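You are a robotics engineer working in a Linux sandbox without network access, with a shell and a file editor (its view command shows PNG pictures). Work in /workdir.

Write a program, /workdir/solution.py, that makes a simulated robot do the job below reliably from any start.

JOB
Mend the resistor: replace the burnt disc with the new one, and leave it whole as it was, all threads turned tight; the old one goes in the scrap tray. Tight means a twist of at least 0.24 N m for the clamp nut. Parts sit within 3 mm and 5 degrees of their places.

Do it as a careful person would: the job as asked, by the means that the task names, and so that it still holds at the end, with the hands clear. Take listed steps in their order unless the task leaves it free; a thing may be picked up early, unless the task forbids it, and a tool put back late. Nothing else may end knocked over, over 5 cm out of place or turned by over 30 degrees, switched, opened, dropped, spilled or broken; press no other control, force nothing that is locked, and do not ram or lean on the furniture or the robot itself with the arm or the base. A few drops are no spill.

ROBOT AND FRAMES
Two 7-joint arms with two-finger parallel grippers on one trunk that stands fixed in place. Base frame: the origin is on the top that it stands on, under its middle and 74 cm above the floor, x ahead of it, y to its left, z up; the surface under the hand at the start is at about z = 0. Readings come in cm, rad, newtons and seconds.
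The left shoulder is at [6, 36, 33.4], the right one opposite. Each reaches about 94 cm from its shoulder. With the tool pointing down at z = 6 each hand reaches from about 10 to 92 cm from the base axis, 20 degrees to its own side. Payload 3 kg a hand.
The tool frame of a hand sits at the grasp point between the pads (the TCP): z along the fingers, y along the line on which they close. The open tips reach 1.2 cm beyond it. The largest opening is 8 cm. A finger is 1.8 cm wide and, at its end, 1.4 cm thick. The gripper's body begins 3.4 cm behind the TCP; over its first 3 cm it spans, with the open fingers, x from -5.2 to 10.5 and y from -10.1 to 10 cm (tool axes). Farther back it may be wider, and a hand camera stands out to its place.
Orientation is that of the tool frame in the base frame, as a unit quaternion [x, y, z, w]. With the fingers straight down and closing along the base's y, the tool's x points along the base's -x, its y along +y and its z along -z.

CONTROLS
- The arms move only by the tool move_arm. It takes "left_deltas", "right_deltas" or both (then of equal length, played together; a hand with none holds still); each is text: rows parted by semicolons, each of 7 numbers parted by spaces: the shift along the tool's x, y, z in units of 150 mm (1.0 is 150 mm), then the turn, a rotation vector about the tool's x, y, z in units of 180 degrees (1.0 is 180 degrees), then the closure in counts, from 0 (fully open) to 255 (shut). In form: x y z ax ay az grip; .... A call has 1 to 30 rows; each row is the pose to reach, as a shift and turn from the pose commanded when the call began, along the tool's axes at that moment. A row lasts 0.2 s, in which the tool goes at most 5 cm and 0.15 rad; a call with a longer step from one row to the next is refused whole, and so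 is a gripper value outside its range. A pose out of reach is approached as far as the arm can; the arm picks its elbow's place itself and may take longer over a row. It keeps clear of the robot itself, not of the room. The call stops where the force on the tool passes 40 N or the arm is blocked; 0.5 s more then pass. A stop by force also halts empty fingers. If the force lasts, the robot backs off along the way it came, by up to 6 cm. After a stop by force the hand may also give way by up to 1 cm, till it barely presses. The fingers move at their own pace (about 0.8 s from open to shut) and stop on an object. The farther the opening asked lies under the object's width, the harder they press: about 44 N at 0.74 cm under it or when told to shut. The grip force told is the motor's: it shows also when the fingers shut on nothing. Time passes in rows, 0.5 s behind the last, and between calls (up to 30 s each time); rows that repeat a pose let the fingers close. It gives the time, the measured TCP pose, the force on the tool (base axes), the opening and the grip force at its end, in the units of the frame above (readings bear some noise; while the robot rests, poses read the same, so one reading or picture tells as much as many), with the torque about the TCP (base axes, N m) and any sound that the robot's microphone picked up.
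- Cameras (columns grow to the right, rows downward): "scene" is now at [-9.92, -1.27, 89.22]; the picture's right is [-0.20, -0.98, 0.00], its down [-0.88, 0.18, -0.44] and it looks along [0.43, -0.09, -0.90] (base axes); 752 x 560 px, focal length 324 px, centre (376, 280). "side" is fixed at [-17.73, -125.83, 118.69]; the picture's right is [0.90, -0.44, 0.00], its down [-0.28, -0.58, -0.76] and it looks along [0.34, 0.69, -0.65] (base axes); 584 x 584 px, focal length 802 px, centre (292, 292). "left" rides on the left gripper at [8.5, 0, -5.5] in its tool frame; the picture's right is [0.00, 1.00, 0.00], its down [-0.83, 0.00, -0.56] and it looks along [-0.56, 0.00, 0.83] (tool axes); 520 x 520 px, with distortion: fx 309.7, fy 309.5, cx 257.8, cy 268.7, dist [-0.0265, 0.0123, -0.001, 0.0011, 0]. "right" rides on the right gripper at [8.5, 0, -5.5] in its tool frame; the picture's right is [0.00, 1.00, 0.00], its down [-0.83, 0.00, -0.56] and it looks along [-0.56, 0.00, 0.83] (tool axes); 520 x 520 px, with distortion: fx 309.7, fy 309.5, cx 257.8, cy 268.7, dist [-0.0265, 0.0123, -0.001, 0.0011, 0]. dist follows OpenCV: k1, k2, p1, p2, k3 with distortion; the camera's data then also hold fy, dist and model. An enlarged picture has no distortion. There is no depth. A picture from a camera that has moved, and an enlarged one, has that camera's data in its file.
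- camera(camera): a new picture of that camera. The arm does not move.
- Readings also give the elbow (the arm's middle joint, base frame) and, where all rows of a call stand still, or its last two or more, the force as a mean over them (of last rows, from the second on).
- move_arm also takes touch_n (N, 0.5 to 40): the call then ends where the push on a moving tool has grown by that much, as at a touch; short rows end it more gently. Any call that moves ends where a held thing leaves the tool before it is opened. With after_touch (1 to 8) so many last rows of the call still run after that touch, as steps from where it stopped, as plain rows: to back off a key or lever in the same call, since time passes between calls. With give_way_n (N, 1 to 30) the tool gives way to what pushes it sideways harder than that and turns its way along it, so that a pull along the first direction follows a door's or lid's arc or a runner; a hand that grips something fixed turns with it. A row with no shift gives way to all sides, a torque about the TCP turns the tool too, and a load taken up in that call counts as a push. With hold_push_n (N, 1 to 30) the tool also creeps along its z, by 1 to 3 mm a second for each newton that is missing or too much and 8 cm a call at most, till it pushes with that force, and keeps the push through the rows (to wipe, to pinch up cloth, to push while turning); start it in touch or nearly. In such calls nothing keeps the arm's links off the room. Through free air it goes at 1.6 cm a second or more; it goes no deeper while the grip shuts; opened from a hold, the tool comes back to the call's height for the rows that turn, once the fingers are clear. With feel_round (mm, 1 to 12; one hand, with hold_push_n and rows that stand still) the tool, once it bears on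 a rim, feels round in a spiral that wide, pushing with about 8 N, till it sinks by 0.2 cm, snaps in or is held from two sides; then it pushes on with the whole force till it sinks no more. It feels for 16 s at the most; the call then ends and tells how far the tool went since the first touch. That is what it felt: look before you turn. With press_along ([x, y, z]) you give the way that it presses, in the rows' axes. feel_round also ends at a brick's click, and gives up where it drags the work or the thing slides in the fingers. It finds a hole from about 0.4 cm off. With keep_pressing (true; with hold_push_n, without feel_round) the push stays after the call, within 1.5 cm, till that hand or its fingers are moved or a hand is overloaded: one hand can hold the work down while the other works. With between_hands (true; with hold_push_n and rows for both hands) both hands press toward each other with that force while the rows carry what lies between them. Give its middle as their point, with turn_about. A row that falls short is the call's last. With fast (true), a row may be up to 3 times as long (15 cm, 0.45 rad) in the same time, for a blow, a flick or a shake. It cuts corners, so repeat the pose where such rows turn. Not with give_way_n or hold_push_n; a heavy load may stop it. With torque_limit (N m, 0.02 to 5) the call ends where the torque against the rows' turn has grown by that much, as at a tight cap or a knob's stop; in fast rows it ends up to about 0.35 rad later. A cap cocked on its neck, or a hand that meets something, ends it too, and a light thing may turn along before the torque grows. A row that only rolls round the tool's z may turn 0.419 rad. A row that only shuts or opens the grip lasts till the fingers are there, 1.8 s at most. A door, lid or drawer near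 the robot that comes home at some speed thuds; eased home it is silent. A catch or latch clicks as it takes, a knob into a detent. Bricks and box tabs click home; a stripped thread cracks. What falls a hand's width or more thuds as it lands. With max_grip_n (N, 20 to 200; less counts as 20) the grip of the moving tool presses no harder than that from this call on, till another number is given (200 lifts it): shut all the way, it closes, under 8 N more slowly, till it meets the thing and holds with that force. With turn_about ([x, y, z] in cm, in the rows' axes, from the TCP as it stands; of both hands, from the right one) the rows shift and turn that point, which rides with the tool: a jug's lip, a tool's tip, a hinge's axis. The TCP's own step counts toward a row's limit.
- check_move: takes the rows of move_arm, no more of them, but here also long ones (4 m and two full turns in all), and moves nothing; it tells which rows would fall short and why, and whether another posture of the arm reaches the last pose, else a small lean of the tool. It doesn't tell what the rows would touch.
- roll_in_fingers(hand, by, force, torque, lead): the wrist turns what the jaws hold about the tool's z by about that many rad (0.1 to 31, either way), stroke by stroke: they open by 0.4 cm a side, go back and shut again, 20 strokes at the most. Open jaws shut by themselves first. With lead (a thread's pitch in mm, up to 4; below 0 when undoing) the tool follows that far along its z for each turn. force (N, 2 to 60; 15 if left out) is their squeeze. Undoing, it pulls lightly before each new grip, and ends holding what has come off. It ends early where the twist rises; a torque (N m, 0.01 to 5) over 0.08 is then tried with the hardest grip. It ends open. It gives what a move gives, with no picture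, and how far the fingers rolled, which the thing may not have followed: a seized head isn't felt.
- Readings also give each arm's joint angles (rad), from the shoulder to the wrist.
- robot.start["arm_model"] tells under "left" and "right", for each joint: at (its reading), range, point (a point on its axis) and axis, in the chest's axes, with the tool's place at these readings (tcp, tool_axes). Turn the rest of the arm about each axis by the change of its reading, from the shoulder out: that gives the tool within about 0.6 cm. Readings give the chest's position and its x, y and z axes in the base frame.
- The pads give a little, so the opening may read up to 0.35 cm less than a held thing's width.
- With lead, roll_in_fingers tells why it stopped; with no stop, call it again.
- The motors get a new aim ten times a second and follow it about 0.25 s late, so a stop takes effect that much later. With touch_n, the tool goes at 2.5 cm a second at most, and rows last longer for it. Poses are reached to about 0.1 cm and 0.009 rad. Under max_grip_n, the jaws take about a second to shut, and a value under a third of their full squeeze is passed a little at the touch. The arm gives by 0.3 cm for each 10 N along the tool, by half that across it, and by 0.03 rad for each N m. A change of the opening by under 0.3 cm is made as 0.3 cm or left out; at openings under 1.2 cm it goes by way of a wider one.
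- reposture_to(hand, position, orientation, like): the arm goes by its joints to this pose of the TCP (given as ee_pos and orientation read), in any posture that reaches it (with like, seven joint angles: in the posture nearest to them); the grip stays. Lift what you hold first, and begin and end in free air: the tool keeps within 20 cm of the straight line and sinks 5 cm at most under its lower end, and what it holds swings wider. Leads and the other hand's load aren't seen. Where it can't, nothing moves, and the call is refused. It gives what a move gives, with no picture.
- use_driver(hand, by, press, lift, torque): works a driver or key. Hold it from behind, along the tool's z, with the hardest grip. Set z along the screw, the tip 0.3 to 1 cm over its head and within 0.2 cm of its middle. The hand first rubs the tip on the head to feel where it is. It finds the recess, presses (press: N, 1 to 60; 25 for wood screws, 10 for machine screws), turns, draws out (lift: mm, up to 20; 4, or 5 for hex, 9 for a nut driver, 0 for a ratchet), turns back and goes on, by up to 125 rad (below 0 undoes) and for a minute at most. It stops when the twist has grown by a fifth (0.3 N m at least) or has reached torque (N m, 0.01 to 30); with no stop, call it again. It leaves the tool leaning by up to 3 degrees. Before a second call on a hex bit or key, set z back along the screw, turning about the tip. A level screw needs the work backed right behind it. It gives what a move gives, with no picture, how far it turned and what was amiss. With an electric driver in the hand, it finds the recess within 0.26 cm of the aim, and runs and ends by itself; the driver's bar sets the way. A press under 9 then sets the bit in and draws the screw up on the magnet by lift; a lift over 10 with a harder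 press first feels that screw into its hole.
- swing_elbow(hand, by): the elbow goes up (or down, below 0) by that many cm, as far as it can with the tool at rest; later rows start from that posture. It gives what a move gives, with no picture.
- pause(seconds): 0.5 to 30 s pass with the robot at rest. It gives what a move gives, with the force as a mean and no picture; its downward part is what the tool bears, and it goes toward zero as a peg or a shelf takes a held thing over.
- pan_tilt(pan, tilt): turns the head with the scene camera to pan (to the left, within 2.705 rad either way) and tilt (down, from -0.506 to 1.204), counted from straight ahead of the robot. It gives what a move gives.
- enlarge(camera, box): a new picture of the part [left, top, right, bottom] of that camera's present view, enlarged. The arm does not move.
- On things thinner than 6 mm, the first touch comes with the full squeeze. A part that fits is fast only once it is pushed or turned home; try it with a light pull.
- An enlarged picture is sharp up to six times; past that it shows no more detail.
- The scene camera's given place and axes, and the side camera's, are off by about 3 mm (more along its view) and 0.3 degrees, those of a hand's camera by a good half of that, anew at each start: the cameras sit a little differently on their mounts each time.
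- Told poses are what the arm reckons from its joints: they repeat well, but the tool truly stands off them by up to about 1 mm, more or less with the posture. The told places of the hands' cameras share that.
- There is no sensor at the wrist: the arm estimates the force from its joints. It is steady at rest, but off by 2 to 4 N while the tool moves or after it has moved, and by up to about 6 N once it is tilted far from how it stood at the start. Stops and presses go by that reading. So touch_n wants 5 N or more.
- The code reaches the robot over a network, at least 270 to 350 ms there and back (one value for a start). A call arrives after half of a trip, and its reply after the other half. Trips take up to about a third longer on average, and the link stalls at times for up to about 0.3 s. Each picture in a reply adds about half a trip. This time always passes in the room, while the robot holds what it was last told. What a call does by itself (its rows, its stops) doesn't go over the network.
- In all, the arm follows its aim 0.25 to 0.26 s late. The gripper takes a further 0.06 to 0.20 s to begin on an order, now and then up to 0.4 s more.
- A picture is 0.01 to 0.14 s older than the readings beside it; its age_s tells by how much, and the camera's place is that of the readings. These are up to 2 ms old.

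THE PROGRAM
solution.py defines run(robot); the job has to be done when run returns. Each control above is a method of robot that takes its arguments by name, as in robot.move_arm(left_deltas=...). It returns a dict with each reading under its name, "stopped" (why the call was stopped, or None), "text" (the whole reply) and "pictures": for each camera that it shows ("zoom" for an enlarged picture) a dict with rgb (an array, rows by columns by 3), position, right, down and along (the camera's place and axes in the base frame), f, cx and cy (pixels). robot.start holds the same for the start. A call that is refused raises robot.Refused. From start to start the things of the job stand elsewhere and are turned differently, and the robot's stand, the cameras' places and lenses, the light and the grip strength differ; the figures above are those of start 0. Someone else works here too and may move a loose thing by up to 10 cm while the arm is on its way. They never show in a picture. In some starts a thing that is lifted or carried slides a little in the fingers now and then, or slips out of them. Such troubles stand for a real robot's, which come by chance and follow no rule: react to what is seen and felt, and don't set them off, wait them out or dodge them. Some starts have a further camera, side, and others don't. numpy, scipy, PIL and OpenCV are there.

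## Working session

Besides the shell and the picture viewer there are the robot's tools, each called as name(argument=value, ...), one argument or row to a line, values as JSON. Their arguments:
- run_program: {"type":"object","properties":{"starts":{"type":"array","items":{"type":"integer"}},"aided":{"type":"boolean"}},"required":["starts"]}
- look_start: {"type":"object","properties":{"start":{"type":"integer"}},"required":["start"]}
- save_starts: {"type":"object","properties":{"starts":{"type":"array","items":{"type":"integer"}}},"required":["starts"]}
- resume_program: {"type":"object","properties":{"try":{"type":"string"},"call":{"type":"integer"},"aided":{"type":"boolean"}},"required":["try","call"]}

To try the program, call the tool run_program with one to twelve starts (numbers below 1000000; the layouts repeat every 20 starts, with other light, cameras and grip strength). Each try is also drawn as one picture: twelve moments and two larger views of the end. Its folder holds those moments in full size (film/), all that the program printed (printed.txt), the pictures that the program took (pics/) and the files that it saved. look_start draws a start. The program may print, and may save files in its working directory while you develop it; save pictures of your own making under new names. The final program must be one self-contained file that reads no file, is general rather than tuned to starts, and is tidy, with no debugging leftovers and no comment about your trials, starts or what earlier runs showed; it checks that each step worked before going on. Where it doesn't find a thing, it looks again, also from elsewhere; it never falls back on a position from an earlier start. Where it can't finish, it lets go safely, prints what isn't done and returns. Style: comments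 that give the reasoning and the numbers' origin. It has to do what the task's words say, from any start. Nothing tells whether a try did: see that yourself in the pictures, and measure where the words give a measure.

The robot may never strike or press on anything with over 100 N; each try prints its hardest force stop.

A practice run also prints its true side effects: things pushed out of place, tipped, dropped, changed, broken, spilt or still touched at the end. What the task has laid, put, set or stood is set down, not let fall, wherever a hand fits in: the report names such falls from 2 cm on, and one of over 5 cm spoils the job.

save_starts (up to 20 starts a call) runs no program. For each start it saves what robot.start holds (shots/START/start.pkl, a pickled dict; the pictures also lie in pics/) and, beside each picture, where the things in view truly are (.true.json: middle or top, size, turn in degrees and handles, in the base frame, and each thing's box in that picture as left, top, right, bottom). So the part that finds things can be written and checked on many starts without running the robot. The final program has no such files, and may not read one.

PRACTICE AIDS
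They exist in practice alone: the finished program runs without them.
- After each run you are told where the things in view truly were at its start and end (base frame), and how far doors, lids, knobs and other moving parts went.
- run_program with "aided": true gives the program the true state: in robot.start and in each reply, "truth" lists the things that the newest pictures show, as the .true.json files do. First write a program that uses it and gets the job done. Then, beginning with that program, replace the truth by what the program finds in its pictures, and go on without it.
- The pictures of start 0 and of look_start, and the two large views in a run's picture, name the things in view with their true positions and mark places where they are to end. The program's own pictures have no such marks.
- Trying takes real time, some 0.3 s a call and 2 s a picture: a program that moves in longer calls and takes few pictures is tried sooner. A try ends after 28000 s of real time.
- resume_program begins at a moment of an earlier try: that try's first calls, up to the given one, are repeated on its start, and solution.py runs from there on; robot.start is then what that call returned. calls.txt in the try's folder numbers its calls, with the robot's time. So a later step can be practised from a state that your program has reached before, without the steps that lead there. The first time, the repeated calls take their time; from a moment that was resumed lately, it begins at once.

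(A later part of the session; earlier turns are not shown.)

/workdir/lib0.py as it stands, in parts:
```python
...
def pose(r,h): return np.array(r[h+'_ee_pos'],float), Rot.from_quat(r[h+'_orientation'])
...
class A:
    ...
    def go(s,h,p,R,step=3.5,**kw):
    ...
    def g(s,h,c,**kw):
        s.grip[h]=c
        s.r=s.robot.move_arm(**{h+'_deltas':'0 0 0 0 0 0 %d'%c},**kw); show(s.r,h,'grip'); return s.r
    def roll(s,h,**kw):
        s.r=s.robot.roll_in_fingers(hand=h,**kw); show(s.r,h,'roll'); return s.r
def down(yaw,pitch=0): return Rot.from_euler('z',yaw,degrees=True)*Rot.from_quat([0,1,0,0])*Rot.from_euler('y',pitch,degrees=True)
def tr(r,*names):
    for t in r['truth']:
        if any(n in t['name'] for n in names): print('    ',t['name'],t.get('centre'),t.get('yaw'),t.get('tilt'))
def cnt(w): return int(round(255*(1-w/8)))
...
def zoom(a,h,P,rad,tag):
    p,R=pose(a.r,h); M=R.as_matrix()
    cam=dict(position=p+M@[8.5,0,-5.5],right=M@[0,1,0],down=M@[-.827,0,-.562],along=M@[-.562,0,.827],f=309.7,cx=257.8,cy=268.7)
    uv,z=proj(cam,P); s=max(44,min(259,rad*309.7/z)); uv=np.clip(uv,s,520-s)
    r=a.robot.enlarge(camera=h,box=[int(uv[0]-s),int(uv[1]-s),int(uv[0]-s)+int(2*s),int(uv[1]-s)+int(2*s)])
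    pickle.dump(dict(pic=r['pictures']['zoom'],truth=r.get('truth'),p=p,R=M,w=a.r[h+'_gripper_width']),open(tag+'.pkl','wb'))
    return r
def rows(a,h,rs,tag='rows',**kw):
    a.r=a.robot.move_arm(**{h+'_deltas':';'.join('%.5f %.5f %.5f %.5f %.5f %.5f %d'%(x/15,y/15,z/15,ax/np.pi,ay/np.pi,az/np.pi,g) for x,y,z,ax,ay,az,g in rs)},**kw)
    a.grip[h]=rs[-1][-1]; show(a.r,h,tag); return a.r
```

```bash
cd /workdir; cat runs/005*/printed.txt; ls runs/005*/
```

```text
go t 3.3 p [35.1, 45.03, 39.98] q [0.0, 1.0, 0.0, -0.001] F [0.4, 2.2, 1.0] T [-0.28, -0.24, 0.25] w 8.0 0.1 j [0.024, -0.853, -0.25, 2.608, -0.19, 1.375, -0.103] | None []
go t 5.7 p [30.96, -5.45, 33.02] q [0.001, 1.0, -0.001, 0.0] F [-0.1, 0.7, 0.3] T [0.13, -0.09, 0.1] w 8.0 0.0 j [0.302, -0.545, 0.539, 2.539, 0.302, 1.101, 0.637] | None []
go t 10.1 p [31.0, -5.48, 21.95] q [0.867, -0.498, -0.001, -0.001] F [-0.5, -0.7, -0.1] T [0.18, -0.16, 0.17] w 8.0 0.1 j [0.658, -0.29, 0.237, 2.702, 0.106, 0.724, -1.292] | None []
go t 14.3 p [31.04, -5.54, 22.03] q [-0.256, 0.967, 0.0, 0.001] F [-0.2, 0.1, -0.9] T [0.08, -0.07, 0.01] w 8.0 0.1 j [0.429, -0.319, 0.475, 2.7, 0.215, 0.735, 0.206] | None []
go t 18.5 p [31.0, -5.53, 22.0] q [0.498, 0.867, -0.002, 0.002] F [0.0, -0.3, 0.6] T [0.2, -0.17, 0.16] w 8.0 0.1 j [0.18, -0.37, 0.738, 2.69, 0.353, 0.768, 1.667] | None []
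go t 20.5 p [31.01, -5.44, 17.27] q [0.5, 0.866, 0.001, -0.003] F [-0.8, 0.6, 1.8] T [0.22, -0.16, 0.14] w 4.6 0.1 j [0.131, -0.222, 0.799, 2.728, 0.3, 0.59, 1.714] | None []
go t 21.5 p [30.99, -5.44, 17.3] q [0.5, 0.866, 0.003, 0.001] F [-0.9, -0.2, 0.1] T [0.28, -0.16, 0.11] w 4.6 0.0 j [0.131, -0.227, 0.803, 2.731, 0.295, 0.585, 1.721] | None []
grip t 23.3 p [30.97, -5.46, 17.28] q [0.499, 0.866, 0.001, -0.001] F [0.9, -0.2, 2.4] T [0.12, 0.25, 0.2] w 3.24 44.2 j [0.131, -0.225, 0.803, 2.73, 0.295, 0.59, 1.719] | None []
rows t 24.7 p [30.97, -5.45, 17.27] q [0.495, 0.869, 0.0, -0.001] F [-2.2, 2.6, 0.5] T [0.22, -0.26, 0.06] w 3.22 44.0 j [0.131, -0.223, 0.801, 2.728, 0.293, 0.59, 1.71] | None []
rows t 26.3 p [30.96, -5.45, 17.27] q [0.489, 0.873, 0.0, 0.0] F [1.0, 2.3, -1.1] T [0.08, -0.13, 0.13] w 3.22 44.1 j [0.133, -0.223, 0.799, 2.728, 0.29, 0.59, 1.698] | None []
rows t 27.7 p [30.96, -5.45, 17.27] q [0.483, 0.876, 0.0, -0.001] F [2.1, 3.1, -0.3] T [0.1, -0.08, 0.19] w 3.2 44.2 j [0.136, -0.223, 0.798, 2.73, 0.291, 0.59, 1.684] | None []
rows t 29.2 p [30.96, -5.45, 17.27] q [0.477, 0.879, 0.0, 0.0] F [-2.6, -0.1, 4.1] T [-0.03, -0.36, 0.29] w 3.2 44.1 j [0.138, -0.222, 0.796, 2.728, 0.288, 0.59, 1.674] | None []
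rows t 30.6 p [30.94, -5.45, 17.26] q [0.474, 0.88, 0.0, 0.001] F [1.5, 0.7, -0.7] T [0.08, 0.0, 0.17] w 3.18 43.8 j [0.138, -0.223, 0.796, 2.728, 0.284, 0.59, 1.67] | None []
rows t 32.1 p [30.94, -5.45, 17.26] q [0.471, 0.882, -0.001, 0.001] F [2.4, 1.7, 1.3] T [0.23, -0.1, -0.12] w 3.18 43.6 j [0.138, -0.223, 0.794, 2.728, 0.284, 0.59, 1.663] | None []
     clamp nut [31.0, -5.5, 16.5] -90.0 0
     resistor foot [31.0, -5.5, 8.5] -90.0 0
turn t 35.9 p [31.04, -5.48, 17.36] q [0.955, 0.296, 0.001, 0.001] F [3.6, -1.5, 0.3] T [0.14, -0.2, -0.13] w 3.18 44.2 j [0.723, -0.166, 0.169, 2.735, 0.045, 0.571, -2.889] | None []
back t 39.7 p [30.99, -5.52, 17.4] q [0.47, 0.883, 0.002, 0.0] F [0.1, 1.0, 0.6] T [0.12, -0.07, 0.07] w 4.18 0.1 j [0.134, -0.23, 0.798, 2.731, 0.298, 0.59, 1.648] | None []
turn t 43.5 p [31.0, -5.52, 17.46] q [0.956, 0.294, 0.001, 0.002] F [-0.6, 0.0, 2.9] T [-0.04, -0.22, 0.15] w 3.32 43.8 j [0.73, -0.171, 0.164, 2.735, 0.042, 0.576, -2.883] | None []
back t 47.4 p [31.0, -5.55, 17.43] q [0.469, 0.883, -0.001, 0.0] F [-0.5, -0.5, -0.4] T [0.21, -0.19, 0.07] w 4.2 0.1 j [0.134, -0.23, 0.796, 2.726, 0.291, 0.6, 1.653] | None []
turn t 51.1 p [30.97, -5.52, 17.64] q [0.956, 0.295, 0.0, -0.001] F [-1.6, -0.4, 3.5] T [-0.02, -0.14, 0.08] w 3.18 43.8 j [0.735, -0.176, 0.157, 2.737, 0.054, 0.579, -2.896] | None []
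back t 55.0 p [30.99, -5.55, 17.56] q [0.471, 0.882, 0.002, 0.001] F [-0.4, 0.6, 0.1] T [0.02, -0.25, 0.13] w 4.18 0.0 j [0.141, -0.237, 0.792, 2.731, 0.302, 0.593, 1.649] | None []
turn t 58.9 p [30.97, -5.54, 17.66] q [0.956, 0.292, 0.0, 0.001] F [-0.8, 0.0, 2.3] T [0.07, -0.17, 0.04] w 3.32 43.8 j [0.738, -0.176, 0.155, 2.735, 0.044, 0.581, -2.88] | None []
back t 62.8 p [30.97, -5.52, 17.68] q [0.47, 0.883, 0.0, 0.002] F [-0.7, -0.2, 0.1] T [0.2, -0.16, 0.08] w 4.2 0.1 j [0.133, -0.241, 0.801, 2.726, 0.298, 0.604, 1.651] | None []
turn t 66.7 p [31.0, -5.49, 17.74] q [0.956, 0.294, -0.001, 0.002] F [-0.3, -0.2, 2.8] T [0.03, -0.1, 0.11] w 3.18 44.0 j [0.74, -0.176, 0.152, 2.731, 0.042, 0.588, -2.883] | None []
back t 70.6 p [30.99, -5.51, 17.74] q [0.47, 0.882, 0.0, 0.0] F [0.3, 0.3, -1.0] T [0.08, -0.1, 0.03] w 4.18 0.0 j [0.14, -0.241, 0.792, 2.726, 0.304, 0.607, 1.646] | None []
turn t 74.5 p [31.0, -5.51, 17.85] q [0.955, 0.296, 0.0, 0.0] F [-1.1, -1.2, 2.5] T [0.15, -0.15, 0.16] w 3.32 43.3 j [0.745, -0.18, 0.147, 2.733, 0.047, 0.586, -2.89] | None []
back t 78.5 p [31.01, -5.49, 17.84] q [0.471, 0.882, 0.001, 0.0] F [-1.1, 0.7, 1.5] T [0.14, -0.23, 0.1] w 4.2 0.2 j [0.147, -0.243, 0.785, 2.726, 0.302, 0.609, 1.648] | None []
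turn t 82.1 p [31.01, -5.47, 17.92] q [0.955, 0.296, 0.0, 0.001] F [-0.5, 0.5, 3.0] T [-0.02, -0.01, 0.24] w 3.18 44.1 j [0.754, -0.182, 0.138, 2.731, 0.042, 0.59, -2.887] | None []
pull t 83.7 p [31.02, -5.48, 17.92] q [0.956, 0.293, 0.0, 0.001] F [0.3, 1.1, 0.0] T [-0.01, -0.03, 0.3] w 3.18 43.3 j [0.752, -0.182, 0.14, 2.731, 0.044, 0.59, -2.883] | stopped in row 4 (right hand): the force on the tool changed by as much as was asked; the commanded pose now lies on the row's line, as far along as the tool got ["stopped in row 4 (right hand): the force on the tool changed by as much as was asked; the commanded pose now lies on the row's line, as far along as the tool got"]
     clamp nut [31.0, -5.5, 17.2] -1.0 0
     resistor foot [31.0, -5.5, 8.5] -90.0 0
back t 88.2 p [30.99, -5.49, 17.82] q [0.471, 0.882, -0.002, 0.001] F [0.3, 1.3, -1.7] T [0.13, -0.08, 0.21] w 4.18 0.0 j [0.192, -0.23, 0.737, 2.724, 0.265, 0.609, 1.677] | None []
turn t 91.9 p [31.02, -5.48, 17.92] q [0.956, 0.294, 0.0, 0.0] F [-0.8, 2.5, 2.4] T [-0.12, -0.08, 0.19] w 3.32 43.8 j [0.784, -0.18, 0.106, 2.733, 0.035, 0.588, -2.88] | None []
pull t 93.4 p [31.02, -5.48, 17.92] q [0.956, 0.292, 0.0, 0.0] F [0.1, 3.1, -0.5] T [-0.11, -0.08, 0.24] w 3.32 43.0 j [0.782, -0.18, 0.108, 2.733, 0.035, 0.588, -2.876] | stopped in row 3 (right hand): the force on the tool changed by as much as was asked; the commanded pose now lies on the row's line, as far along as the tool got ["stopped in row 3 (right hand): the force on the tool changed by as much as was asked; the commanded pose now lies on the row's line, as far along as the tool got"]
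     clamp nut [31.0, -5.5, 17.3] -91.0 0
     resistor foot [31.0, -5.5, 8.5] -90.0 0
back t 97.9 p [31.0, -5.47, 17.78] q [0.472, 0.882, 0.003, 0.001] F [-0.7, 1.5, -0.5] T [0.11, -0.26, 0.18] w 4.2 0.1 j [0.229, -0.225, 0.698, 2.73, 0.257, 0.595, 1.682] | None []
go t 99.1 p [30.97, -5.5, 21.79] q [0.47, 0.883, 0.003, 0.001] F [-0.1, 1.3, -0.2] T [0.06, -0.2, 0.13] w 4.2 0.0 j [0.267, -0.347, 0.649, 2.7, 0.311, 0.74, 1.635] | None []
     clamp nut [31.0, -5.5, 17.3] -91.0 0
     resistor foot [31.0, -5.5, 8.5] -90.0 0
calls.txt
film
film.png
nut0.pkl
nut1.pkl
nut2.pkl
nut_held.pkl
pics
printed.txt
rod0.pkl
solution.py
```

```bash
cd /workdir; cat >> lib0.py <<'EOF'
Z=np.array([0,0,1.])
def find(r,name,near):
    c=[np.array(t['centre']) for t in r['truth'] if name in t['name']]
    return min(c,key=lambda c:np.linalg.norm(c-near))
def take(a,h,C,R,dia,tag,name,up,back=0.0):
    "C: TCP point"
    a.grip[h]=cnt(min(8,dia+2))
    a.go(h,C+Z*up,R,step=4.5); zoom(a,h,C-Z*1,4.5,tag+'_see')
    b=R.as_matrix()[:,2]*[1,1,0]
    if back: 
        a.go(h,C-b*back+Z*up,R); a.go(h,C-b*back+Z*1,R)
    a.go(h,C,R,step=1.5); zoom(a,h,C-Z*0.5,4,tag+'_pre')
    a.g(h,255)
    a.go(h,pose(a.r,h)[0]+Z*up,R,step=1.5)
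    r=zoom(a,h,pose(a.r,h)[0],3.5,tag+'_held'); tr(r,name,'foot'); return r
def put(a,h,C,R,dia,tag,name,safe):
    a.go(h,[C[0],C[1],safe],R,step=4.5)
    a.go(h,C+Z*1.0,R)
    a.go(h,C-Z*0.6,R,step=0.3,touch_n=6)
    a.g(h,cnt(min(8,dia+1.5)))
    a.go(h,pose(a.r,h)[0]+Z*6,R)
    tr(zoom(a,h,C-Z,4.5,tag+'_put'),name)
    a.go(h,[C[0],C[1],safe],R,step=4.5)
EOF
cat lib0.py > solution.py; cat >> solution.py <<'EOF'
def run(robot):
    a=A(robot); h='right'; S=np.array([31,-5.5,0.])
    a.grip[h]=cnt(4.6)
    a.go(h,S+17.9*Z,down(-60)); a.g(h,255)
    rows(a,h,[(0,0,0,0,0,-1.047*i/3,255) for i in range(1,4)],'turn')
    rows(a,h,[(0,0,-0.15*i,0,0,0,255) for i in range(1,5)],'pull',touch_n=7)
    a.go(h,S+22*Z,down(0))
    zoom(a,h,pose(a.r,h)[0],3,'nut_held')
    tr(zoom(a,h,S+16*Z,3.5,'rod0'),'nut','foot')
    put(a,h,np.array([20,-12,1.65]),down(0),3.4,'nut','nut',23)
    take(a,h,S+15.85*Z,down(0),4.0,'plate','brass',6)
    put(a,h,np.array([20,-3,1.45]),down(0),4.0,'plate','brass',23)
    take(a,h,S+14.35*Z,down(0),4.4,'disc','blue',7)
    put(a,h,np.array([20,6,2.15]),down(0),4.4,'disc','blue',23)
    T=down(90,50)
    take(a,h,S+np.array([0,0.3,12.45]),T,5.4,'fin','fin',9)
    robot.camera(camera='side')
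    put(a,h,np.array([31,9.3,1.65]),T,5.4,'fin','fin',22)
    take(a,h,S+np.array([0,0.3,10.5]),T,4.4,'burnt','burnt',11)
    robot.camera(camera='side')
EOF
```

```text
(no output)
```

resume_program(
  try="005_start0",
  call=39,
  aided=true,
)

```text
start 0: the program ran to its end; ended at 192 s after 65 calls; force stops 0; side effects: pulse burnt is still touched; picture: runs/006_start0/film.png
truly, at the start (base frame, cm): blue disc middle [31.0, -5.5, 6.1], turned -90.0 degrees; cooling fin middle [31.0, -5.5, 7.9], turned -90.0 degrees; new disc middle [33.5, 28.3, 1.5], turned 18.0 degrees; cooling fin middle [31.0, -5.5, 11.5], turned -90.0 degrees; blue disc middle [31.0, -5.5, 13.3], turned -90.0 degrees; brass pressure plate middle [31.0, -5.5, 15.0], turned -90.0 degrees; clamp nut middle [31.0, -5.5, 16.5], turned -90.0 degrees; burnt disc middle [31.0, -5.5, 9.7], turned -90.0 degrees; pulse scrap top [33.0, -34.5, 0.4], turned -90.0 degrees; leaflet middle [58.9, -15.3, 13.3], turned -86.0 degrees; scrap tray middle [33.0, -34.5, 1.5], turned -90.0 degrees
truly, at the end (base frame, cm): blue disc middle [31.0, -5.5, 6.1], turned -90.0 degrees; cooling fin middle [31.0, -5.5, 7.9], turned -90.0 degrees; new disc middle [33.5, 28.3, 1.5], turned 18.0 degrees; cooling fin middle [31.0, 9.1, 0.7], turned -90.0 degrees; blue disc middle [20.0, 6.1, 1.1], turned -90.0 degrees; brass pressure plate middle [20.0, -2.9, 0.6], turned -90.0 degrees; clamp nut middle [20.0, -11.9, 1.0], turned -32.0 degrees; burnt disc middle [31.0, -5.5, 20.7], turned -90.0 degrees; pulse scrap top [33.0, -34.5, 0.4], turned -90.0 degrees; resistor foot middle [31.0, -5.5, 8.5], turned -90.0 degrees; leaflet middle [58.9, -15.3, 13.3], turned -86.0 degrees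; scrap tray middle [33.0, -34.5, 1.5], turned -90.0 degrees; spares dish middle [33.5, 28.3, 0.8], turned -72.0 degrees
.195, 0.194, 2.176, -0.394, 1.592, -0.316] | None []
     cooling fin [31.0, -5.5, 7.9] -90.0 0
     cooling fin [31.0, -5.5, 20.5] -90.0 1
     resistor foot [31.0, -5.5, 8.5] -90.0 0
go t 172.3 p [31.02, 9.34, 21.96] q [0.641, -0.64, 0.3, 0.3] F [-0.1, 0.5, -1.5] T [-0.07, -0.27, 0.31] w 5.32 43.7 j [0.998, 0.565, 0.236, 1.597, -0.379, 1.845, -0.251] | None []
go t 174.4 p [31.1, 9.33, 2.63] q [0.641, -0.641, 0.299, 0.299] F [-0.8, 1.1, -0.6] T [0.0, -0.39, 0.3] w 5.32 43.9 j [1.011, 0.899, 0.204, 1.566, -0.433, 1.56, -0.154] | None []
go t 176.6 p [31.01, 9.35, 1.61] q [-0.641, 0.641, -0.299, -0.299] F [-0.5, 0.8, -0.6] T [-0.11, -0.38, 0.19] w 5.32 44.2 j [1.012, 0.92, 0.202, 1.557, -0.435, 1.552, -0.15] | stopped in row 6 (right hand): the force on the tool changed by as much as was asked; the commanded pose now lies on the row's line, as far along as the tool got ["stopped in row 6 (right hand): the force on the tool changed by as much as was asked; the commanded pose now lies on the row's line, as far along as the tool got"]
grip t 177.9 p [31.01, 9.34, 1.6] q [-0.641, 0.641, -0.299, -0.299] F [-0.3, 0.7, -1.1] T [-0.1, -0.36, 0.21] w 6.92 0.1 j [1.012, 0.922, 0.202, 1.557, -0.435, 1.552, -0.15] | None []
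go t 179.4 p [31.02, 9.3, 7.64] q [-0.641, 0.641, -0.299, -0.299] F [0.3, 0.4, -0.8] T [-0.03, -0.2, 0.19] w 6.92 0.0 j [1.0, 0.796, 0.22, 1.609, -0.417, 1.62, -0.171] | None []
     cooling fin [31.0, -5.5, 7.9] -90.0 0
     cooling fin [31.0, 9.1, 0.7] -90.0 0
go t 181.6 p [31.0, 9.25, 22.0] q [-0.641, 0.641, -0.298, -0.298] F [-1.2, 1.7, -0.3] T [-0.04, -0.28, 0.22] w 6.92 0.1 j [0.984, 0.56, 0.253, 1.606, -0.382, 1.84, -0.246] | None []
go t 183.3 p [30.87, -5.21, 21.47] q [-0.641, 0.641, -0.299, -0.299] F [0.9, 0.1, -1.2] T [-0.03, -0.18, 0.22] w 6.42 0.0 j [0.85, 0.195, 0.239, 2.176, -0.398, 1.599, -0.304] | None []
go t 186.3 p [31.12, -5.17, 10.5] q [0.641, -0.641, 0.299, 0.299] F [-0.2, 0.9, 0.8] T [-0.02, -0.39, 0.12] w 6.42 0.0 j [0.846, 0.428, 0.22, 2.176, -0.463, 1.4, -0.195] | None []
grip t 188.7 p [31.04, -5.2, 10.51] q [0.641, -0.641, 0.299, 0.299] F [-0.7, 2.1, 0.2] T [-0.16, -0.43, 0.2] w 4.32 43.6 j [0.846, 0.426, 0.222, 2.18, -0.461, 1.398, -0.195] | None []
go t 191.2 p [31.02, -5.22, 21.52] q [-0.641, 0.641, -0.298, -0.299] F [1.0, 1.0, -1.7] T [0.03, -0.31, 0.19] w 4.32 43.7 j [0.833, 0.199, 0.253, 2.171, -0.401, 1.602, -0.304] | None []
     burnt disc [31.0, -5.5, 20.7] -90.0 0
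     resistor foot [31.0, -5.5, 8.5] -90.0 0
```

```bash
cd /workdir; sed -e 's/; the commanded pose.*//' -e 's/ j \[[^]]*\]//' runs/006*/printed.txt; ls runs/006*/
```

```text
go t 100.3 p [31.0, -5.53, 17.86] q [0.499, 0.867, -0.003, 0.001] F [-0.4, 1.1, -1.0] T [0.13, -0.17, 0.16] w 4.6 0.0 | None []
grip t 102.3 p [31.0, -5.52, 17.9] q [0.499, 0.867, -0.002, 0.002] F [-0.8, -0.1, -0.4] T [0.22, -0.2, 0.19] w 3.22 42.9 | None []
turn t 103.7 p [31.0, -5.5, 17.91] q [-0.002, 1.0, -0.005, -0.002] F [0.1, 0.6, -0.5] T [0.16, -0.05, 0.05] w 3.22 43.9 | None []
pull t 105.4 p [30.99, -5.5, 18.51] q [0.001, 1.0, -0.005, -0.002] F [-1.1, 0.9, 0.1] T [0.16, -0.21, 0.02] w 3.22 43.7 | None []
go t 106.5 p [30.99, -5.5, 22.02] q [-0.002, 1.0, 0.004, 0.0] F [-0.9, 0.3, -1.0] T [0.01, -0.15, 0.02] w 3.22 43.5 | None []
     clamp nut [31.0, -5.5, 21.4] -31.0 1
     resistor foot [31.0, -5.5, 8.5] -90.0 0
go t 109.1 p [20.09, -12.06, 22.93] q [-0.001, 1.0, -0.002, 0.003] F [-0.9, 0.8, -0.7] T [0.1, -0.04, -0.05] w 3.22 43.6 | None []
go t 111.9 p [19.86, -12.01, 2.65] q [-0.001, 1.0, 0.0, 0.0] F [0.3, 1.3, 0.4] T [-0.03, -0.01, 0.08] w 3.22 43.7 | None []
go t 113.9 p [19.97, -11.97, 1.59] q [-0.001, 1.0, -0.001, 0.001] F [0.1, 0.6, 0.5] T [0.06, -0.05, 0.1] w 3.22 43.5 | stopped in row 6 (right hand): the force on the tool changed by as much as was asked
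grip t 115.2 p [19.97, -11.97, 1.58] q [-0.001, 1.0, -0.001, 0.001] F [0.2, 0.6, 0.7] T [0.07, -0.02, 0.11] w 4.92 0.1 | None []
go t 116.5 p [19.95, -11.94, 7.58] q [0.003, 1.0, 0.0, -0.002] F [0.8, 0.4, -0.1] T [0.08, -0.04, 0.18] w 4.92 0.0 | None []
     clamp nut [20.0, -11.9, 1.0] -32.0 0
go t 118.7 p [20.09, -12.13, 23.04] q [0.002, 1.0, 0.002, -0.001] F [-0.3, 1.3, -0.2] T [0.04, -0.16, 0.03] w 4.92 0.0 | None []
go t 120.2 p [30.97, -5.34, 21.83] q [-0.003, 1.0, -0.002, -0.004] F [-1.1, 1.5, 0.7] T [0.03, -0.06, 0.01] w 6.02 0.0 | None []
go t 122.3 p [31.04, -5.51, 15.79] q [0.003, 1.0, 0.002, 0.003] F [-0.7, 1.4, 0.3] T [0.01, -0.25, 0.32] w 6.02 0.1 | None []
grip t 124.3 p [31.01, -5.49, 15.82] q [0.002, 1.0, 0.002, 0.003] F [-0.5, 1.7, 0.3] T [0.03, -0.23, 0.31] w 3.94 44.3 | None []
go t 126.2 p [31.05, -5.55, 21.85] q [-0.003, 1.0, -0.002, 0.003] F [0.2, 1.2, -1.3] T [0.28, -0.1, 0.12] w 3.94 43.8 | None []
     brass pressure plate [31.0, -5.5, 21.0] -89.0 1
     resistor foot [31.0, -5.5, 8.5] -90.0 0
go t 128.2 p [19.99, -2.99, 22.95] q [0.0, 1.0, 0.002, -0.001] F [-0.1, 1.1, -2.8] T [0.07, -0.11, 0.23] w 3.94 43.8 | None []
go t 130.2 p [19.98, -3.0, 2.55] q [0.0, 1.0, 0.002, -0.002] F [-1.2, 1.1, -0.2] T [0.11, -0.27, 0.21] w 3.94 44.2 | None []
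go t 132.3 p [19.98, -2.96, 1.43] q [0.001, 1.0, -0.001, 0.0] F [-0.3, 1.1, 0.3] T [0.14, -0.1, 0.23] w 3.94 43.8 | stopped in row 5 (right hand): the force on the tool changed by as much as was asked
grip t 133.6 p [19.98, -2.96, 1.42] q [0.001, 1.0, -0.001, 0.0] F [-0.3, 1.1, 0.2] T [0.1, -0.1, 0.22] w 5.44 0.0 | None []
go t 134.8 p [20.02, -2.99, 7.44] q [0.0, 1.0, -0.001, 0.0] F [-0.2, 1.5, 0.0] T [-0.03, -0.09, 0.07] w 5.44 0.0 | None []
     brass pressure plate [20.0, -2.9, 0.6] -90.0 0
go t 137.0 p [19.92, -3.03, 23.02] q [0.001, 1.0, 0.0, 0.001] F [-1.0, 0.4, -0.7] T [0.07, -0.12, 0.03] w 5.44 0.1 | None []
go t 138.5 p [31.03, -5.48, 21.32] q [0.0, 1.0, -0.001, -0.002] F [-0.2, 0.2, -1.0] T [0.1, -0.19, 0.21] w 6.44 0.0 | None []
go t 141.0 p [31.03, -5.46, 14.41] q [0.001, 1.0, -0.001, 0.0] F [0.0, 0.3, -1.2] T [0.24, 0.02, 0.12] w 6.44 0.0 | None []
grip t 143.5 p [31.03, -5.47, 14.37] q [0.001, 1.0, 0.002, 0.001] F [-1.1, 0.3, -0.6] T [0.19, -0.15, 0.18] w 4.34 43.8 | None []
go t 145.4 p [30.99, -5.43, 21.34] q [0.001, 1.0, -0.001, 0.001] F [-1.0, 0.4, -1.4] T [0.1, -0.08, 0.21] w 4.34 44.2 | None []
     blue disc [31.0, -5.5, 6.1] -90.0 0
     blue disc [31.0, -5.4, 20.3] -90.0 0
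     resistor foot [31.0, -5.5, 8.5] -90.0 0
go t 147.7 p [19.89, 5.92, 23.05] q [-0.003, 1.0, 0.0, 0.0] F [0.5, 1.6, -0.7] T [0.12, -0.11, 0.21] w 4.34 43.5 | None []
go t 151.6 p [20.07, 5.94, 3.06] q [0.001, 1.0, 0.001, 0.001] F [-1.4, -0.2, -1.2] T [0.3, -0.18, 0.08] w 4.34 43.7 | None []
go t 153.6 p [20.04, 6.07, 2.17] q [0.001, 1.0, 0.001, 0.001] F [0.6, 1.4, 0.2] T [0.17, -0.03, 0.0] w 4.34 44.0 | stopped in row 6 (right hand): the force on the tool changed by as much as was asked
grip t 155.1 p [20.04, 6.07, 2.17] q [0.001, 1.0, 0.001, 0.001] F [0.8, 1.3, 0.5] T [0.18, -0.04, -0.02] w 5.94 0.2 | None []
go t 156.4 p [20.03, 6.01, 8.11] q [-0.004, 1.0, -0.003, 0.0] F [0.2, 1.0, -0.9] T [0.13, -0.1, 0.09] w 5.94 0.0 | None []
     blue disc [31.0, -5.5, 6.1] -90.0 0
     blue disc [20.0, 6.1, 1.1] -90.0 0
go t 158.5 p [20.01, 5.97, 22.97] q [0.001, 1.0, 0.002, -0.004] F [0.6, 1.5, -0.7] T [-0.01, -0.03, 0.15] w 5.94 0.1 | None []
go t 162.3 p [31.02, -5.18, 21.62] q [-0.639, 0.643, -0.299, -0.299] F [0.5, 0.1, -0.6] T [-0.13, -0.28, 0.14] w 7.44 0.1 | None []
go t 165.1 p [30.99, -5.23, 12.44] q [0.64, -0.64, 0.302, 0.298] F [-0.5, 0.2, -2.4] T [-0.15, -0.49, 0.26] w 7.44 0.0 | None []
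grip t 167.4 p [31.01, -5.26, 12.41] q [-0.64, 0.641, -0.301, -0.298] F [0.0, 0.5, -2.1] T [-0.17, -0.45, 0.22] w 5.32 43.9 | None []
go t 169.7 p [31.03, -5.24, 21.41] q [0.643, -0.639, 0.297, 0.299] F [-0.1, 1.8, -1.8] T [-0.17, -0.32, 0.24] w 5.32 43.9 | None []
     cooling fin [31.0, -5.5, 7.9] -90.0 0
     cooling fin [31.0, -5.5, 20.5] -90.0 1
     resistor foot [31.0, -5.5, 8.5] -90.0 0
go t 172.3 p [31.02, 9.34, 21.96] q [0.641, -0.64, 0.3, 0.3] F [-0.1, 0.5, -1.5] T [-0.07, -0.27, 0.31] w 5.32 43.7 | None []
go t 174.4 p [31.1, 9.33, 2.63] q [0.641, -0.641, 0.299, 0.299] F [-0.8, 1.1, -0.6] T [0.0, -0.39, 0.3] w 5.32 43.9 | None []
go t 176.6 p [31.01, 9.35, 1.61] q [-0.641, 0.641, -0.299, -0.299] F [-0.5, 0.8, -0.6] T [-0.11, -0.38, 0.19] w 5.32 44.2 | stopped in row 6 (right hand): the force on the tool changed by as much as was asked
grip t 177.9 p [31.01, 9.34, 1.6] q [-0.641, 0.641, -0.299, -0.299] F [-0.3, 0.7, -1.1] T [-0.1, -0.36, 0.21] w 6.92 0.1 | None []
go t 179.4 p [31.02, 9.3, 7.64] q [-0.641, 0.641, -0.299, -0.299] F [0.3, 0.4, -0.8] T [-0.03, -0.2, 0.19] w 6.92 0.0 | None []
     cooling fin [31.0, -5.5, 7.9] -90.0 0
     cooling fin [31.0, 9.1, 0.7] -90.0 0
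go t 181.6 p [31.0, 9.25, 22.0] q [-0.641, 0.641, -0.298, -0.298] F [-1.2, 1.7, -0.3] T [-0.04, -0.28, 0.22] w 6.92 0.1 | None []
go t 183.3 p [30.87, -5.21, 21.47] q [-0.641, 0.641, -0.299, -0.299] F [0.9, 0.1, -1.2] T [-0.03, -0.18, 0.22] w 6.42 0.0 | None []
go t 186.3 p [31.12, -5.17, 10.5] q [0.641, -0.641, 0.299, 0.299] F [-0.2, 0.9, 0.8] T [-0.02, -0.39, 0.12] w 6.42 0.0 | None []
grip t 188.7 p [31.04, -5.2, 10.51] q [0.641, -0.641, 0.299, 0.299] F [-0.7, 2.1, 0.2] T [-0.16, -0.43, 0.2] w 4.32 43.6 | None []
go t 191.2 p [31.02, -5.22, 21.52] q [-0.641, 0.641, -0.298, -0.299] F [1.0, 1.0, -1.7] T [0.03, -0.31, 0.19] w 4.32 43.7 | None []
     burnt disc [31.0, -5.5, 20.7] -90.0 0
     resistor foot [31.0, -5.5, 8.5] -90.0 0
burnt_held.pkl
burnt_pre.pkl
burnt_see.pkl
calls.txt
disc_held.pkl
disc_pre.pkl
disc_put.pkl
disc_see.pkl
film
film.png
fin_held.pkl
fin_pre.pkl
fin_put.pkl
fin_see.pkl
nut_held.pkl
nut_put.pkl
pics
plate_held.pkl
plate_pre.pkl
plate_put.pkl
plate_see.pkl
printed.txt
rod0.pkl
solution.py
```

```bash
cd /workdir; cat > mont.py <<'EOF'
import sys,pickle,numpy as np
from PIL import Image,ImageDraw
def mont(fs,out,size=390,cols=4):
    rows=(len(fs)+cols-1)//cols
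    W=Image.new('RGB',(size*cols,size*rows))
    for i,f in enumerate(fs):
        if isinstance(f,str):
            im=Image.fromarray(pickle.load(open(f,'rb'))['pic']['rgb']) if f.endswith('pkl') else Image.open(f).convert('RGB')
            lab=f.split('/')[-1]
        else: im,lab=Image.fromarray(f[0]),f[1]
        s=size/max(im.size); im=im.resize((int(im.size[0]*s),int(im.size[1]*s)),Image.LANCZOS); ImageDraw.Draw(im).text((3,3),lab,fill=(255,255,0))
        W.paste(im,((i%cols)*size,(i//cols)*size))
    W.save(out)
if __name__=='__main__': mont(sys.argv[4:],sys.argv[1],int(sys.argv[2]),int(sys.argv[3]))
EOF
R=runs/006_start0; python3 mont.py tmp/a.png 330 4 $R/{plate,disc,fin}_{see,pre,held,put}.pkl $R/burnt_{see,pre,held}.pkl $R/nut_put.pkl; ls $R/pics/*side.png
```

```text
runs/006_start0/pics/112_side.png
runs/006_start0/pics/130_side.png
```

View /workdir/tmp/a.png

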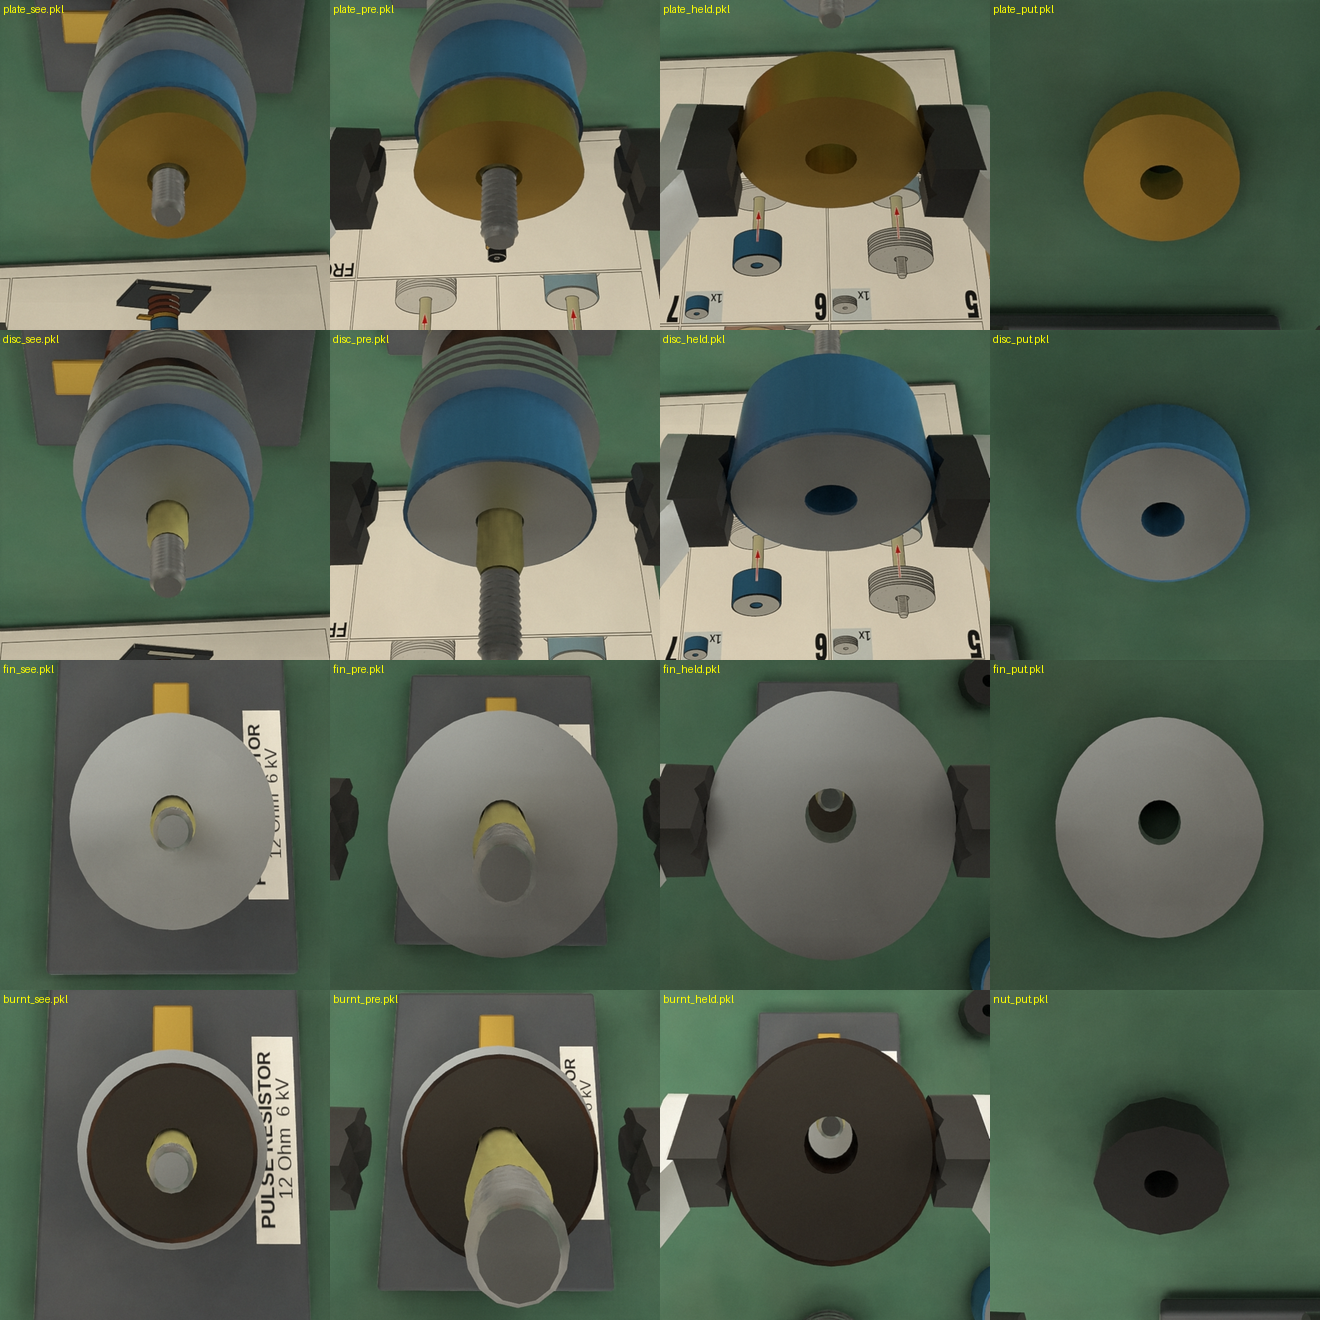

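```bash
cd /workdir; cat lib0.py > solution.py; cat >> solution.py <<'EOF'
def run(robot):
    a=A(robot); h='right'; S=np.array([31,-5.5,0.])
    def st(): tr(robot.camera(camera='right'),'nut','foot')
    a.grip[h]=cnt(4.6)
    a.go(h,S+17.9*Z,down(-60)); a.g(h,255)
    rows(a,h,[(0,0,0,0,0,-1.047*i/3,255) for i in range(1,4)],'turn')
    a.go(h,S+20*Z,down(0))
    a.go(h,S+20*Z,down(100)); a.go(h,S+19.5*Z+[0.06,0.04,0],down(215)); st()
    a.go(h,S+17.0*Z+[0.06,0.04,0],down(215),step=0.2,touch_n=6); st()
    L=np.radians(288); o=cnt(4.2)
    for k in range(10):
        turn=[(0,0,0,0,0,L*i/13,255) for i in range(1,14)]
        if k: turn=[(0,0,0,0,0,0,255)]+turn
        if k==0: r=rows(a,h,turn,'turn',hold_push_n=5,max_grip_n=20)
        else: r=rows(a,h,turn,'turn',torque_limit=0.25)
        st()
        if r['stopped']: break
        rows(a,h,[(0,0,0,0,0,0,o)]+[(0,0,0,0,0,-L*i/13,o) for i in range(1,14)]+[(0,0,0.1 if k else 0,0,0,-L,o)],'back')
    a.g(h,o,max_grip_n=200)
    for t in (0.2,0.3,0.4,0.6,0.8,1.1,1.5):
        a.roll(h,by=1.0,force=20,lead=1.25,torque=t); st()
EOF
```

```text
(no output)
```

resume_program(
  try="005_start0",
  call=39,
  aided=true,
)

```text
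start 0: the program ran to its end; ended at 246 s after 35 calls; force stops 0; side effects: none; picture: runs/007_start0/film.png
truly, at the start (base frame, cm): blue disc middle [31.0, -5.5, 6.1], turned -90.0 degrees; cooling fin middle [31.0, -5.5, 7.9], turned -90.0 degrees; new disc middle [33.5, 28.3, 1.5], turned 18.0 degrees; cooling fin middle [31.0, -5.5, 11.5], turned -90.0 degrees; blue disc middle [31.0, -5.5, 13.3], turned -90.0 degrees; brass pressure plate middle [31.0, -5.5, 15.0], turned -90.0 degrees; clamp nut middle [31.0, -5.5, 16.5], turned -90.0 degrees; burnt disc middle [31.0, -5.5, 9.7], turned -90.0 degrees; pulse scrap top [33.0, -34.5, 0.4], turned -90.0 degrees; leaflet middle [58.9, -15.3, 13.3], turned -86.0 degrees; scrap tray middle [33.0, -34.5, 1.5], turned -90.0 degrees
truly, at the end (base frame, cm): blue disc middle [31.0, -5.5, 6.1], turned -91.0 degrees; cooling fin middle [31.0, -5.5, 7.9], turned -91.0 degrees; new disc middle [33.5, 28.3, 1.5], turned 18.0 degrees; cooling fin middle [31.0, -5.5, 11.5], turned -91.0 degrees; blue disc middle [31.0, -5.5, 13.3], turned -91.0 degrees; brass pressure plate middle [31.1, -5.5, 15.0], turned -91.0 degrees; clamp nut middle [31.0, -5.5, 16.8], turned -166.0 degrees; burnt disc middle [31.0, -5.5, 9.7], turned -91.0 degrees; pulse scrap top [33.0, -34.5, 0.4], turned -90.0 degrees; resistor foot middle [31.0, -5.5, 8.5], turned -91.0 degrees; leaflet middle [58.9, -15.3, 13.3], turned -86.0 degrees; scrap tray middle [33.0, -34.5, 1.5], turned -90.0 degrees; spares dish middle [33.5, 28.3, 0.8], turned -72.0 degrees
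rque grew by the amount asked; the commanded pose is now the measured one']
     clamp nut [31.1, -5.5, 16.9] -126.0 0
     resistor foot [31.1, -5.5, 8.5] -91.0 0
grip t 151.6 p [31.03, -5.46, 17.37] q [-0.454, 0.891, -0.001, 0.002] F [-0.4, 1.0, -0.4] T [0.02, -0.04, 0.2] w 4.2 0.1 j [0.527, -0.176, 0.377, 2.735, 0.115, 0.569, -0.14] | None []
roll t 158.6 p [31.04, -5.46, 17.34] q [0.03, 1.0, -0.002, 0.002] F [-0.8, 1.0, -0.6] T [0.2, -0.18, 0.15] w 4.92 0.1 j [0.41, -0.183, 0.501, 2.731, 0.152, 0.576, 0.838] | None ['fingers rolled: 0.995', 'strokes: 1']
     clamp nut [31.1, -5.5, 16.9] 176.0 0
     resistor foot [31.1, -5.5, 8.5] -91.0 0
roll t 166.5 p [31.03, -5.46, 17.3] q [0.508, 0.862, -0.001, 0.001] F [-0.1, 0.4, -0.2] T [0.18, -0.2, 0.2] w 4.92 0.1 j [0.286, -0.195, 0.634, 2.73, 0.208, 0.581, 1.799] | None ['fingers rolled: 0.995', 'strokes: 1']
     clamp nut [31.1, -5.5, 16.9] 119.0 0
     resistor foot [31.1, -5.5, 8.5] -91.0 0
roll t 182.2 p [31.02, -5.46, 17.24] q [0.478, 0.878, -0.002, 0.001] F [0.1, 1.9, -0.2] T [0.05, -0.02, 0.18] w 4.96 0.0 j [-0.063, -0.276, 1.012, 2.717, 0.407, 0.618, 1.588] | None ['fingers rolled: 0.995', 'strokes: 2']
     clamp nut [31.1, -5.5, 16.9] 62.0 0
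     resistor foot [31.1, -5.5, 8.5] -91.0 0
roll t 198.0 p [31.05, -5.49, 17.19] q [0.449, 0.894, -0.003, 0.002] F [-1.0, 0.5, 0.0] T [0.02, -0.17, 0.16] w 5.2 0.2 j [-0.031, -0.262, 0.979, 2.719, 0.375, 0.609, 1.546] | None ['fingers rolled: 0.995', 'strokes: 2']
     clamp nut [31.1, -5.5, 16.9] 5.0 0
     resistor foot [31.1, -5.5, 8.5] -91.0 0
roll t 213.8 p [31.04, -5.48, 17.17] q [0.418, 0.909, -0.003, 0.001] F [-1.3, 1.8, -1.1] T [0.02, -0.3, 0.14] w 5.26 0.1 j [-0.096, -0.284, 1.049, 2.714, 0.424, 0.623, 1.443] | None ['fingers rolled: 0.995', 'strokes: 2']
     clamp nut [31.0, -5.5, 16.8] -52.0 0
     resistor foot [31.0, -5.5, 8.5] -91.0 0
roll t 229.6 p [31.03, -5.47, 17.15] q [0.387, 0.922, -0.004, -0.001] F [0.4, 0.0, -0.9] T [0.28, -0.11, 0.1] w 5.06 0.1 j [-0.063, -0.269, 1.009, 2.716, 0.396, 0.618, 1.396] | None ['fingers rolled: 0.995', 'strokes: 2']
     clamp nut [31.0, -5.5, 16.8] -109.0 0
     resistor foot [31.0, -5.5, 8.5] -91.0 0
roll t 245.1 p [31.07, -5.48, 17.12] q [0.356, 0.935, -0.003, -0.004] F [-0.2, 0.0, 0.6] T [0.12, -0.21, 0.18] w 5.2 0.1 j [-0.024, -0.251, 0.965, 2.717, 0.375, 0.613, 1.339] | None ['fingers rolled: 0.995', 'strokes: 2']
     clamp nut [31.0, -5.5, 16.8] -166.0 0
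     resistor foot [31.0, -5.5, 8.5] -91.0 0
```

```bash
cd /workdir; sed -e 's/; the commanded pose.*//' -e 's/ j \[[^]]* \(-*[0-9.]*\)\]/ j7 \1/' runs/007*/printed.txt | grep -v 'foot \[31.0, -5.5, 8.5\] -90.0 0'
```

```text
go t 100.3 p [31.0, -5.53, 17.93] q [0.498, 0.867, -0.003, 0.002] F [-0.3, 1.2, -1.1] T [0.11, -0.14, 0.15] w 4.6 0.0 j7 1.747 | None []
grip t 101.8 p [31.01, -5.53, 17.91] q [0.499, 0.867, -0.003, 0.001] F [0.0, 0.8, -0.3] T [0.13, -0.1, 0.17] w 3.22 43.1 j7 1.745 | None []
turn t 103.2 p [31.0, -5.51, 17.92] q [-0.004, 1.0, -0.003, 0.002] F [0.2, 0.2, -0.5] T [0.15, -0.12, 0.18] w 3.22 44.2 j7 0.745 | None []
go t 104.4 p [30.98, -5.52, 20.04] q [0.002, 1.0, -0.002, -0.002] F [-0.8, -0.1, -1.3] T [0.15, -0.11, -0.09] w 3.22 44.0 j7 0.726 | None []
go t 108.3 p [31.04, -5.47, 19.93] q [0.764, -0.646, -0.003, 0.001] F [-0.3, 0.5, 0.1] T [0.11, -0.17, 0.05] w 3.22 43.8 j7 -0.942 | None []
go t 112.6 p [31.07, -5.48, 19.48] q [0.953, 0.303, 0.0, 0.001] F [-1.0, 0.9, 1.6] T [0.15, -0.16, 0.12] w 3.22 44.2 j7 -2.88 | None []
     clamp nut [31.1, -5.5, 18.9] -176.0 0
go t 116.1 p [31.04, -5.47, 17.91] q [0.953, 0.302, 0.001, 0.001] F [-0.2, -0.1, 0.1] T [0.22, -0.14, 0.25] w 3.18 44.0 j7 -2.875 | stopped in row 10 (right hand): the force on the tool changed by as much as was asked
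     clamp nut [31.0, -5.5, 17.3] 180.0 0
turn t 121.0 p [30.97, -5.45, 17.81] q [0.596, 0.803, 0.0, 0.0] F [-4.2, 0.5, 4.0] T [0.16, -0.23, 0.08] w 3.2 22.9 j7 1.995 | None []
     clamp nut [31.0, -5.5, 17.2] -109.0 0
back t 126.1 p [31.07, -5.42, 17.64] q [0.953, 0.303, 0.002, 0.0] F [0.3, 1.1, -0.7] T [0.21, 0.0, 0.1] w 4.2 0.1 j7 -2.882 | None []
turn t 131.4 p [31.0, -5.35, 17.52] q [0.595, 0.804, 0.001, 0.0] F [-2.3, 5.3, -0.1] T [-0.11, -0.06, 0.16] w 3.2 17.4 j7 1.997 | None []
     clamp nut [31.0, -5.5, 17.1] -37.0 0
     resistor foot [31.0, -5.5, 8.5] -91.0 0
back t 135.9 p [31.11, -5.41, 17.54] q [0.953, 0.303, 0.001, -0.001] F [-1.2, 0.4, 0.2] T [0.25, -0.31, 0.25] w 4.2 0.1 j7 -2.887 | None []
turn t 140.4 p [31.02, -5.38, 17.46] q [0.593, 0.805, 0.001, 0.0] F [-2.1, 1.4, 0.3] T [0.1, -0.04, 0.15] w 3.2 17.3 j7 1.993 | None []
     clamp nut [31.1, -5.5, 17.0] 35.0 0
     resistor foot [31.1, -5.5, 8.5] -91.0 0
back t 145.0 p [31.04, -5.48, 17.41] q [0.952, 0.305, 0.001, -0.001] F [-1.0, 2.7, 0.2] T [-0.15, -0.12, 0.07] w 4.2 0.1 j7 -2.89 | None []
turn t 149.6 p [31.03, -5.46, 17.37] q [-0.454, 0.891, -0.001, 0.002] F [-0.9, 0.4, -0.4] T [-0.01, -0.04, 0.24] w 3.2 17.5 j7 -0.14 | stopped in row 9 (right hand): the torque grew by the amount asked
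     clamp nut [31.1, -5.5, 16.9] -126.0 0
     resistor foot [31.1, -5.5, 8.5] -91.0 0
grip t 151.6 p [31.03, -5.46, 17.37] q [-0.454, 0.891, -0.001, 0.002] F [-0.4, 1.0, -0.4] T [0.02, -0.04, 0.2] w 4.2 0.1 j7 -0.14 | None []
roll t 158.6 p [31.04, -5.46, 17.34] q [0.03, 1.0, -0.002, 0.002] F [-0.8, 1.0, -0.6] T [0.2, -0.18, 0.15] w 4.92 0.1 j7 0.838 | None ['fingers rolled: 0.995', 'strokes: 1']
     clamp nut [31.1, -5.5, 16.9] 176.0 0
     resistor foot [31.1, -5.5, 8.5] -91.0 0
roll t 166.5 p [31.03, -5.46, 17.3] q [0.508, 0.862, -0.001, 0.001] F [-0.1, 0.4, -0.2] T [0.18, -0.2, 0.2] w 4.92 0.1 j7 1.799 | None ['fingers rolled: 0.995', 'strokes: 1']
     clamp nut [31.1, -5.5, 16.9] 119.0 0
     resistor foot [31.1, -5.5, 8.5] -91.0 0
roll t 182.2 p [31.02, -5.46, 17.24] q [0.478, 0.878, -0.002, 0.001] F [0.1, 1.9, -0.2] T [0.05, -0.02, 0.18] w 4.96 0.0 j7 1.588 | None ['fingers rolled: 0.995', 'strokes: 2']
     clamp nut [31.1, -5.5, 16.9] 62.0 0
     resistor foot [31.1, -5.5, 8.5] -91.0 0
roll t 198.0 p [31.05, -5.49, 17.19] q [0.449, 0.894, -0.003, 0.002] F [-1.0, 0.5, 0.0] T [0.02, -0.17, 0.16] w 5.2 0.2 j7 1.546 | None ['fingers rolled: 0.995', 'strokes: 2']
     clamp nut [31.1, -5.5, 16.9] 5.0 0
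     resistor foot [31.1, -5.5, 8.5] -91.0 0
roll t 213.8 p [31.04, -5.48, 17.17] q [0.418, 0.909, -0.003, 0.001] F [-1.3, 1.8, -1.1] T [0.02, -0.3, 0.14] w 5.26 0.1 j7 1.443 | None ['fingers rolled: 0.995', 'strokes: 2']
     clamp nut [31.0, -5.5, 16.8] -52.0 0
     resistor foot [31.0, -5.5, 8.5] -91.0 0
roll t 229.6 p [31.03, -5.47, 17.15] q [0.387, 0.922, -0.004, -0.001] F [0.4, 0.0, -0.9] T [0.28, -0.11, 0.1] w 5.06 0.1 j7 1.396 | None ['fingers rolled: 0.995', 'strokes: 2']
     clamp nut [31.0, -5.5, 16.8] -109.0 0
     resistor foot [31.0, -5.5, 8.5] -91.0 0
roll t 245.1 p [31.07, -5.48, 17.12] q [0.356, 0.935, -0.003, -0.004] F [-0.2, 0.0, 0.6] T [0.12, -0.21, 0.18] w 5.2 0.1 j7 1.339 | None ['fingers rolled: 0.995', 'strokes: 2']
     clamp nut [31.0, -5.5, 16.8] -166.0 0
     resistor foot [31.0, -5.5, 8.5] -91.0 0
```

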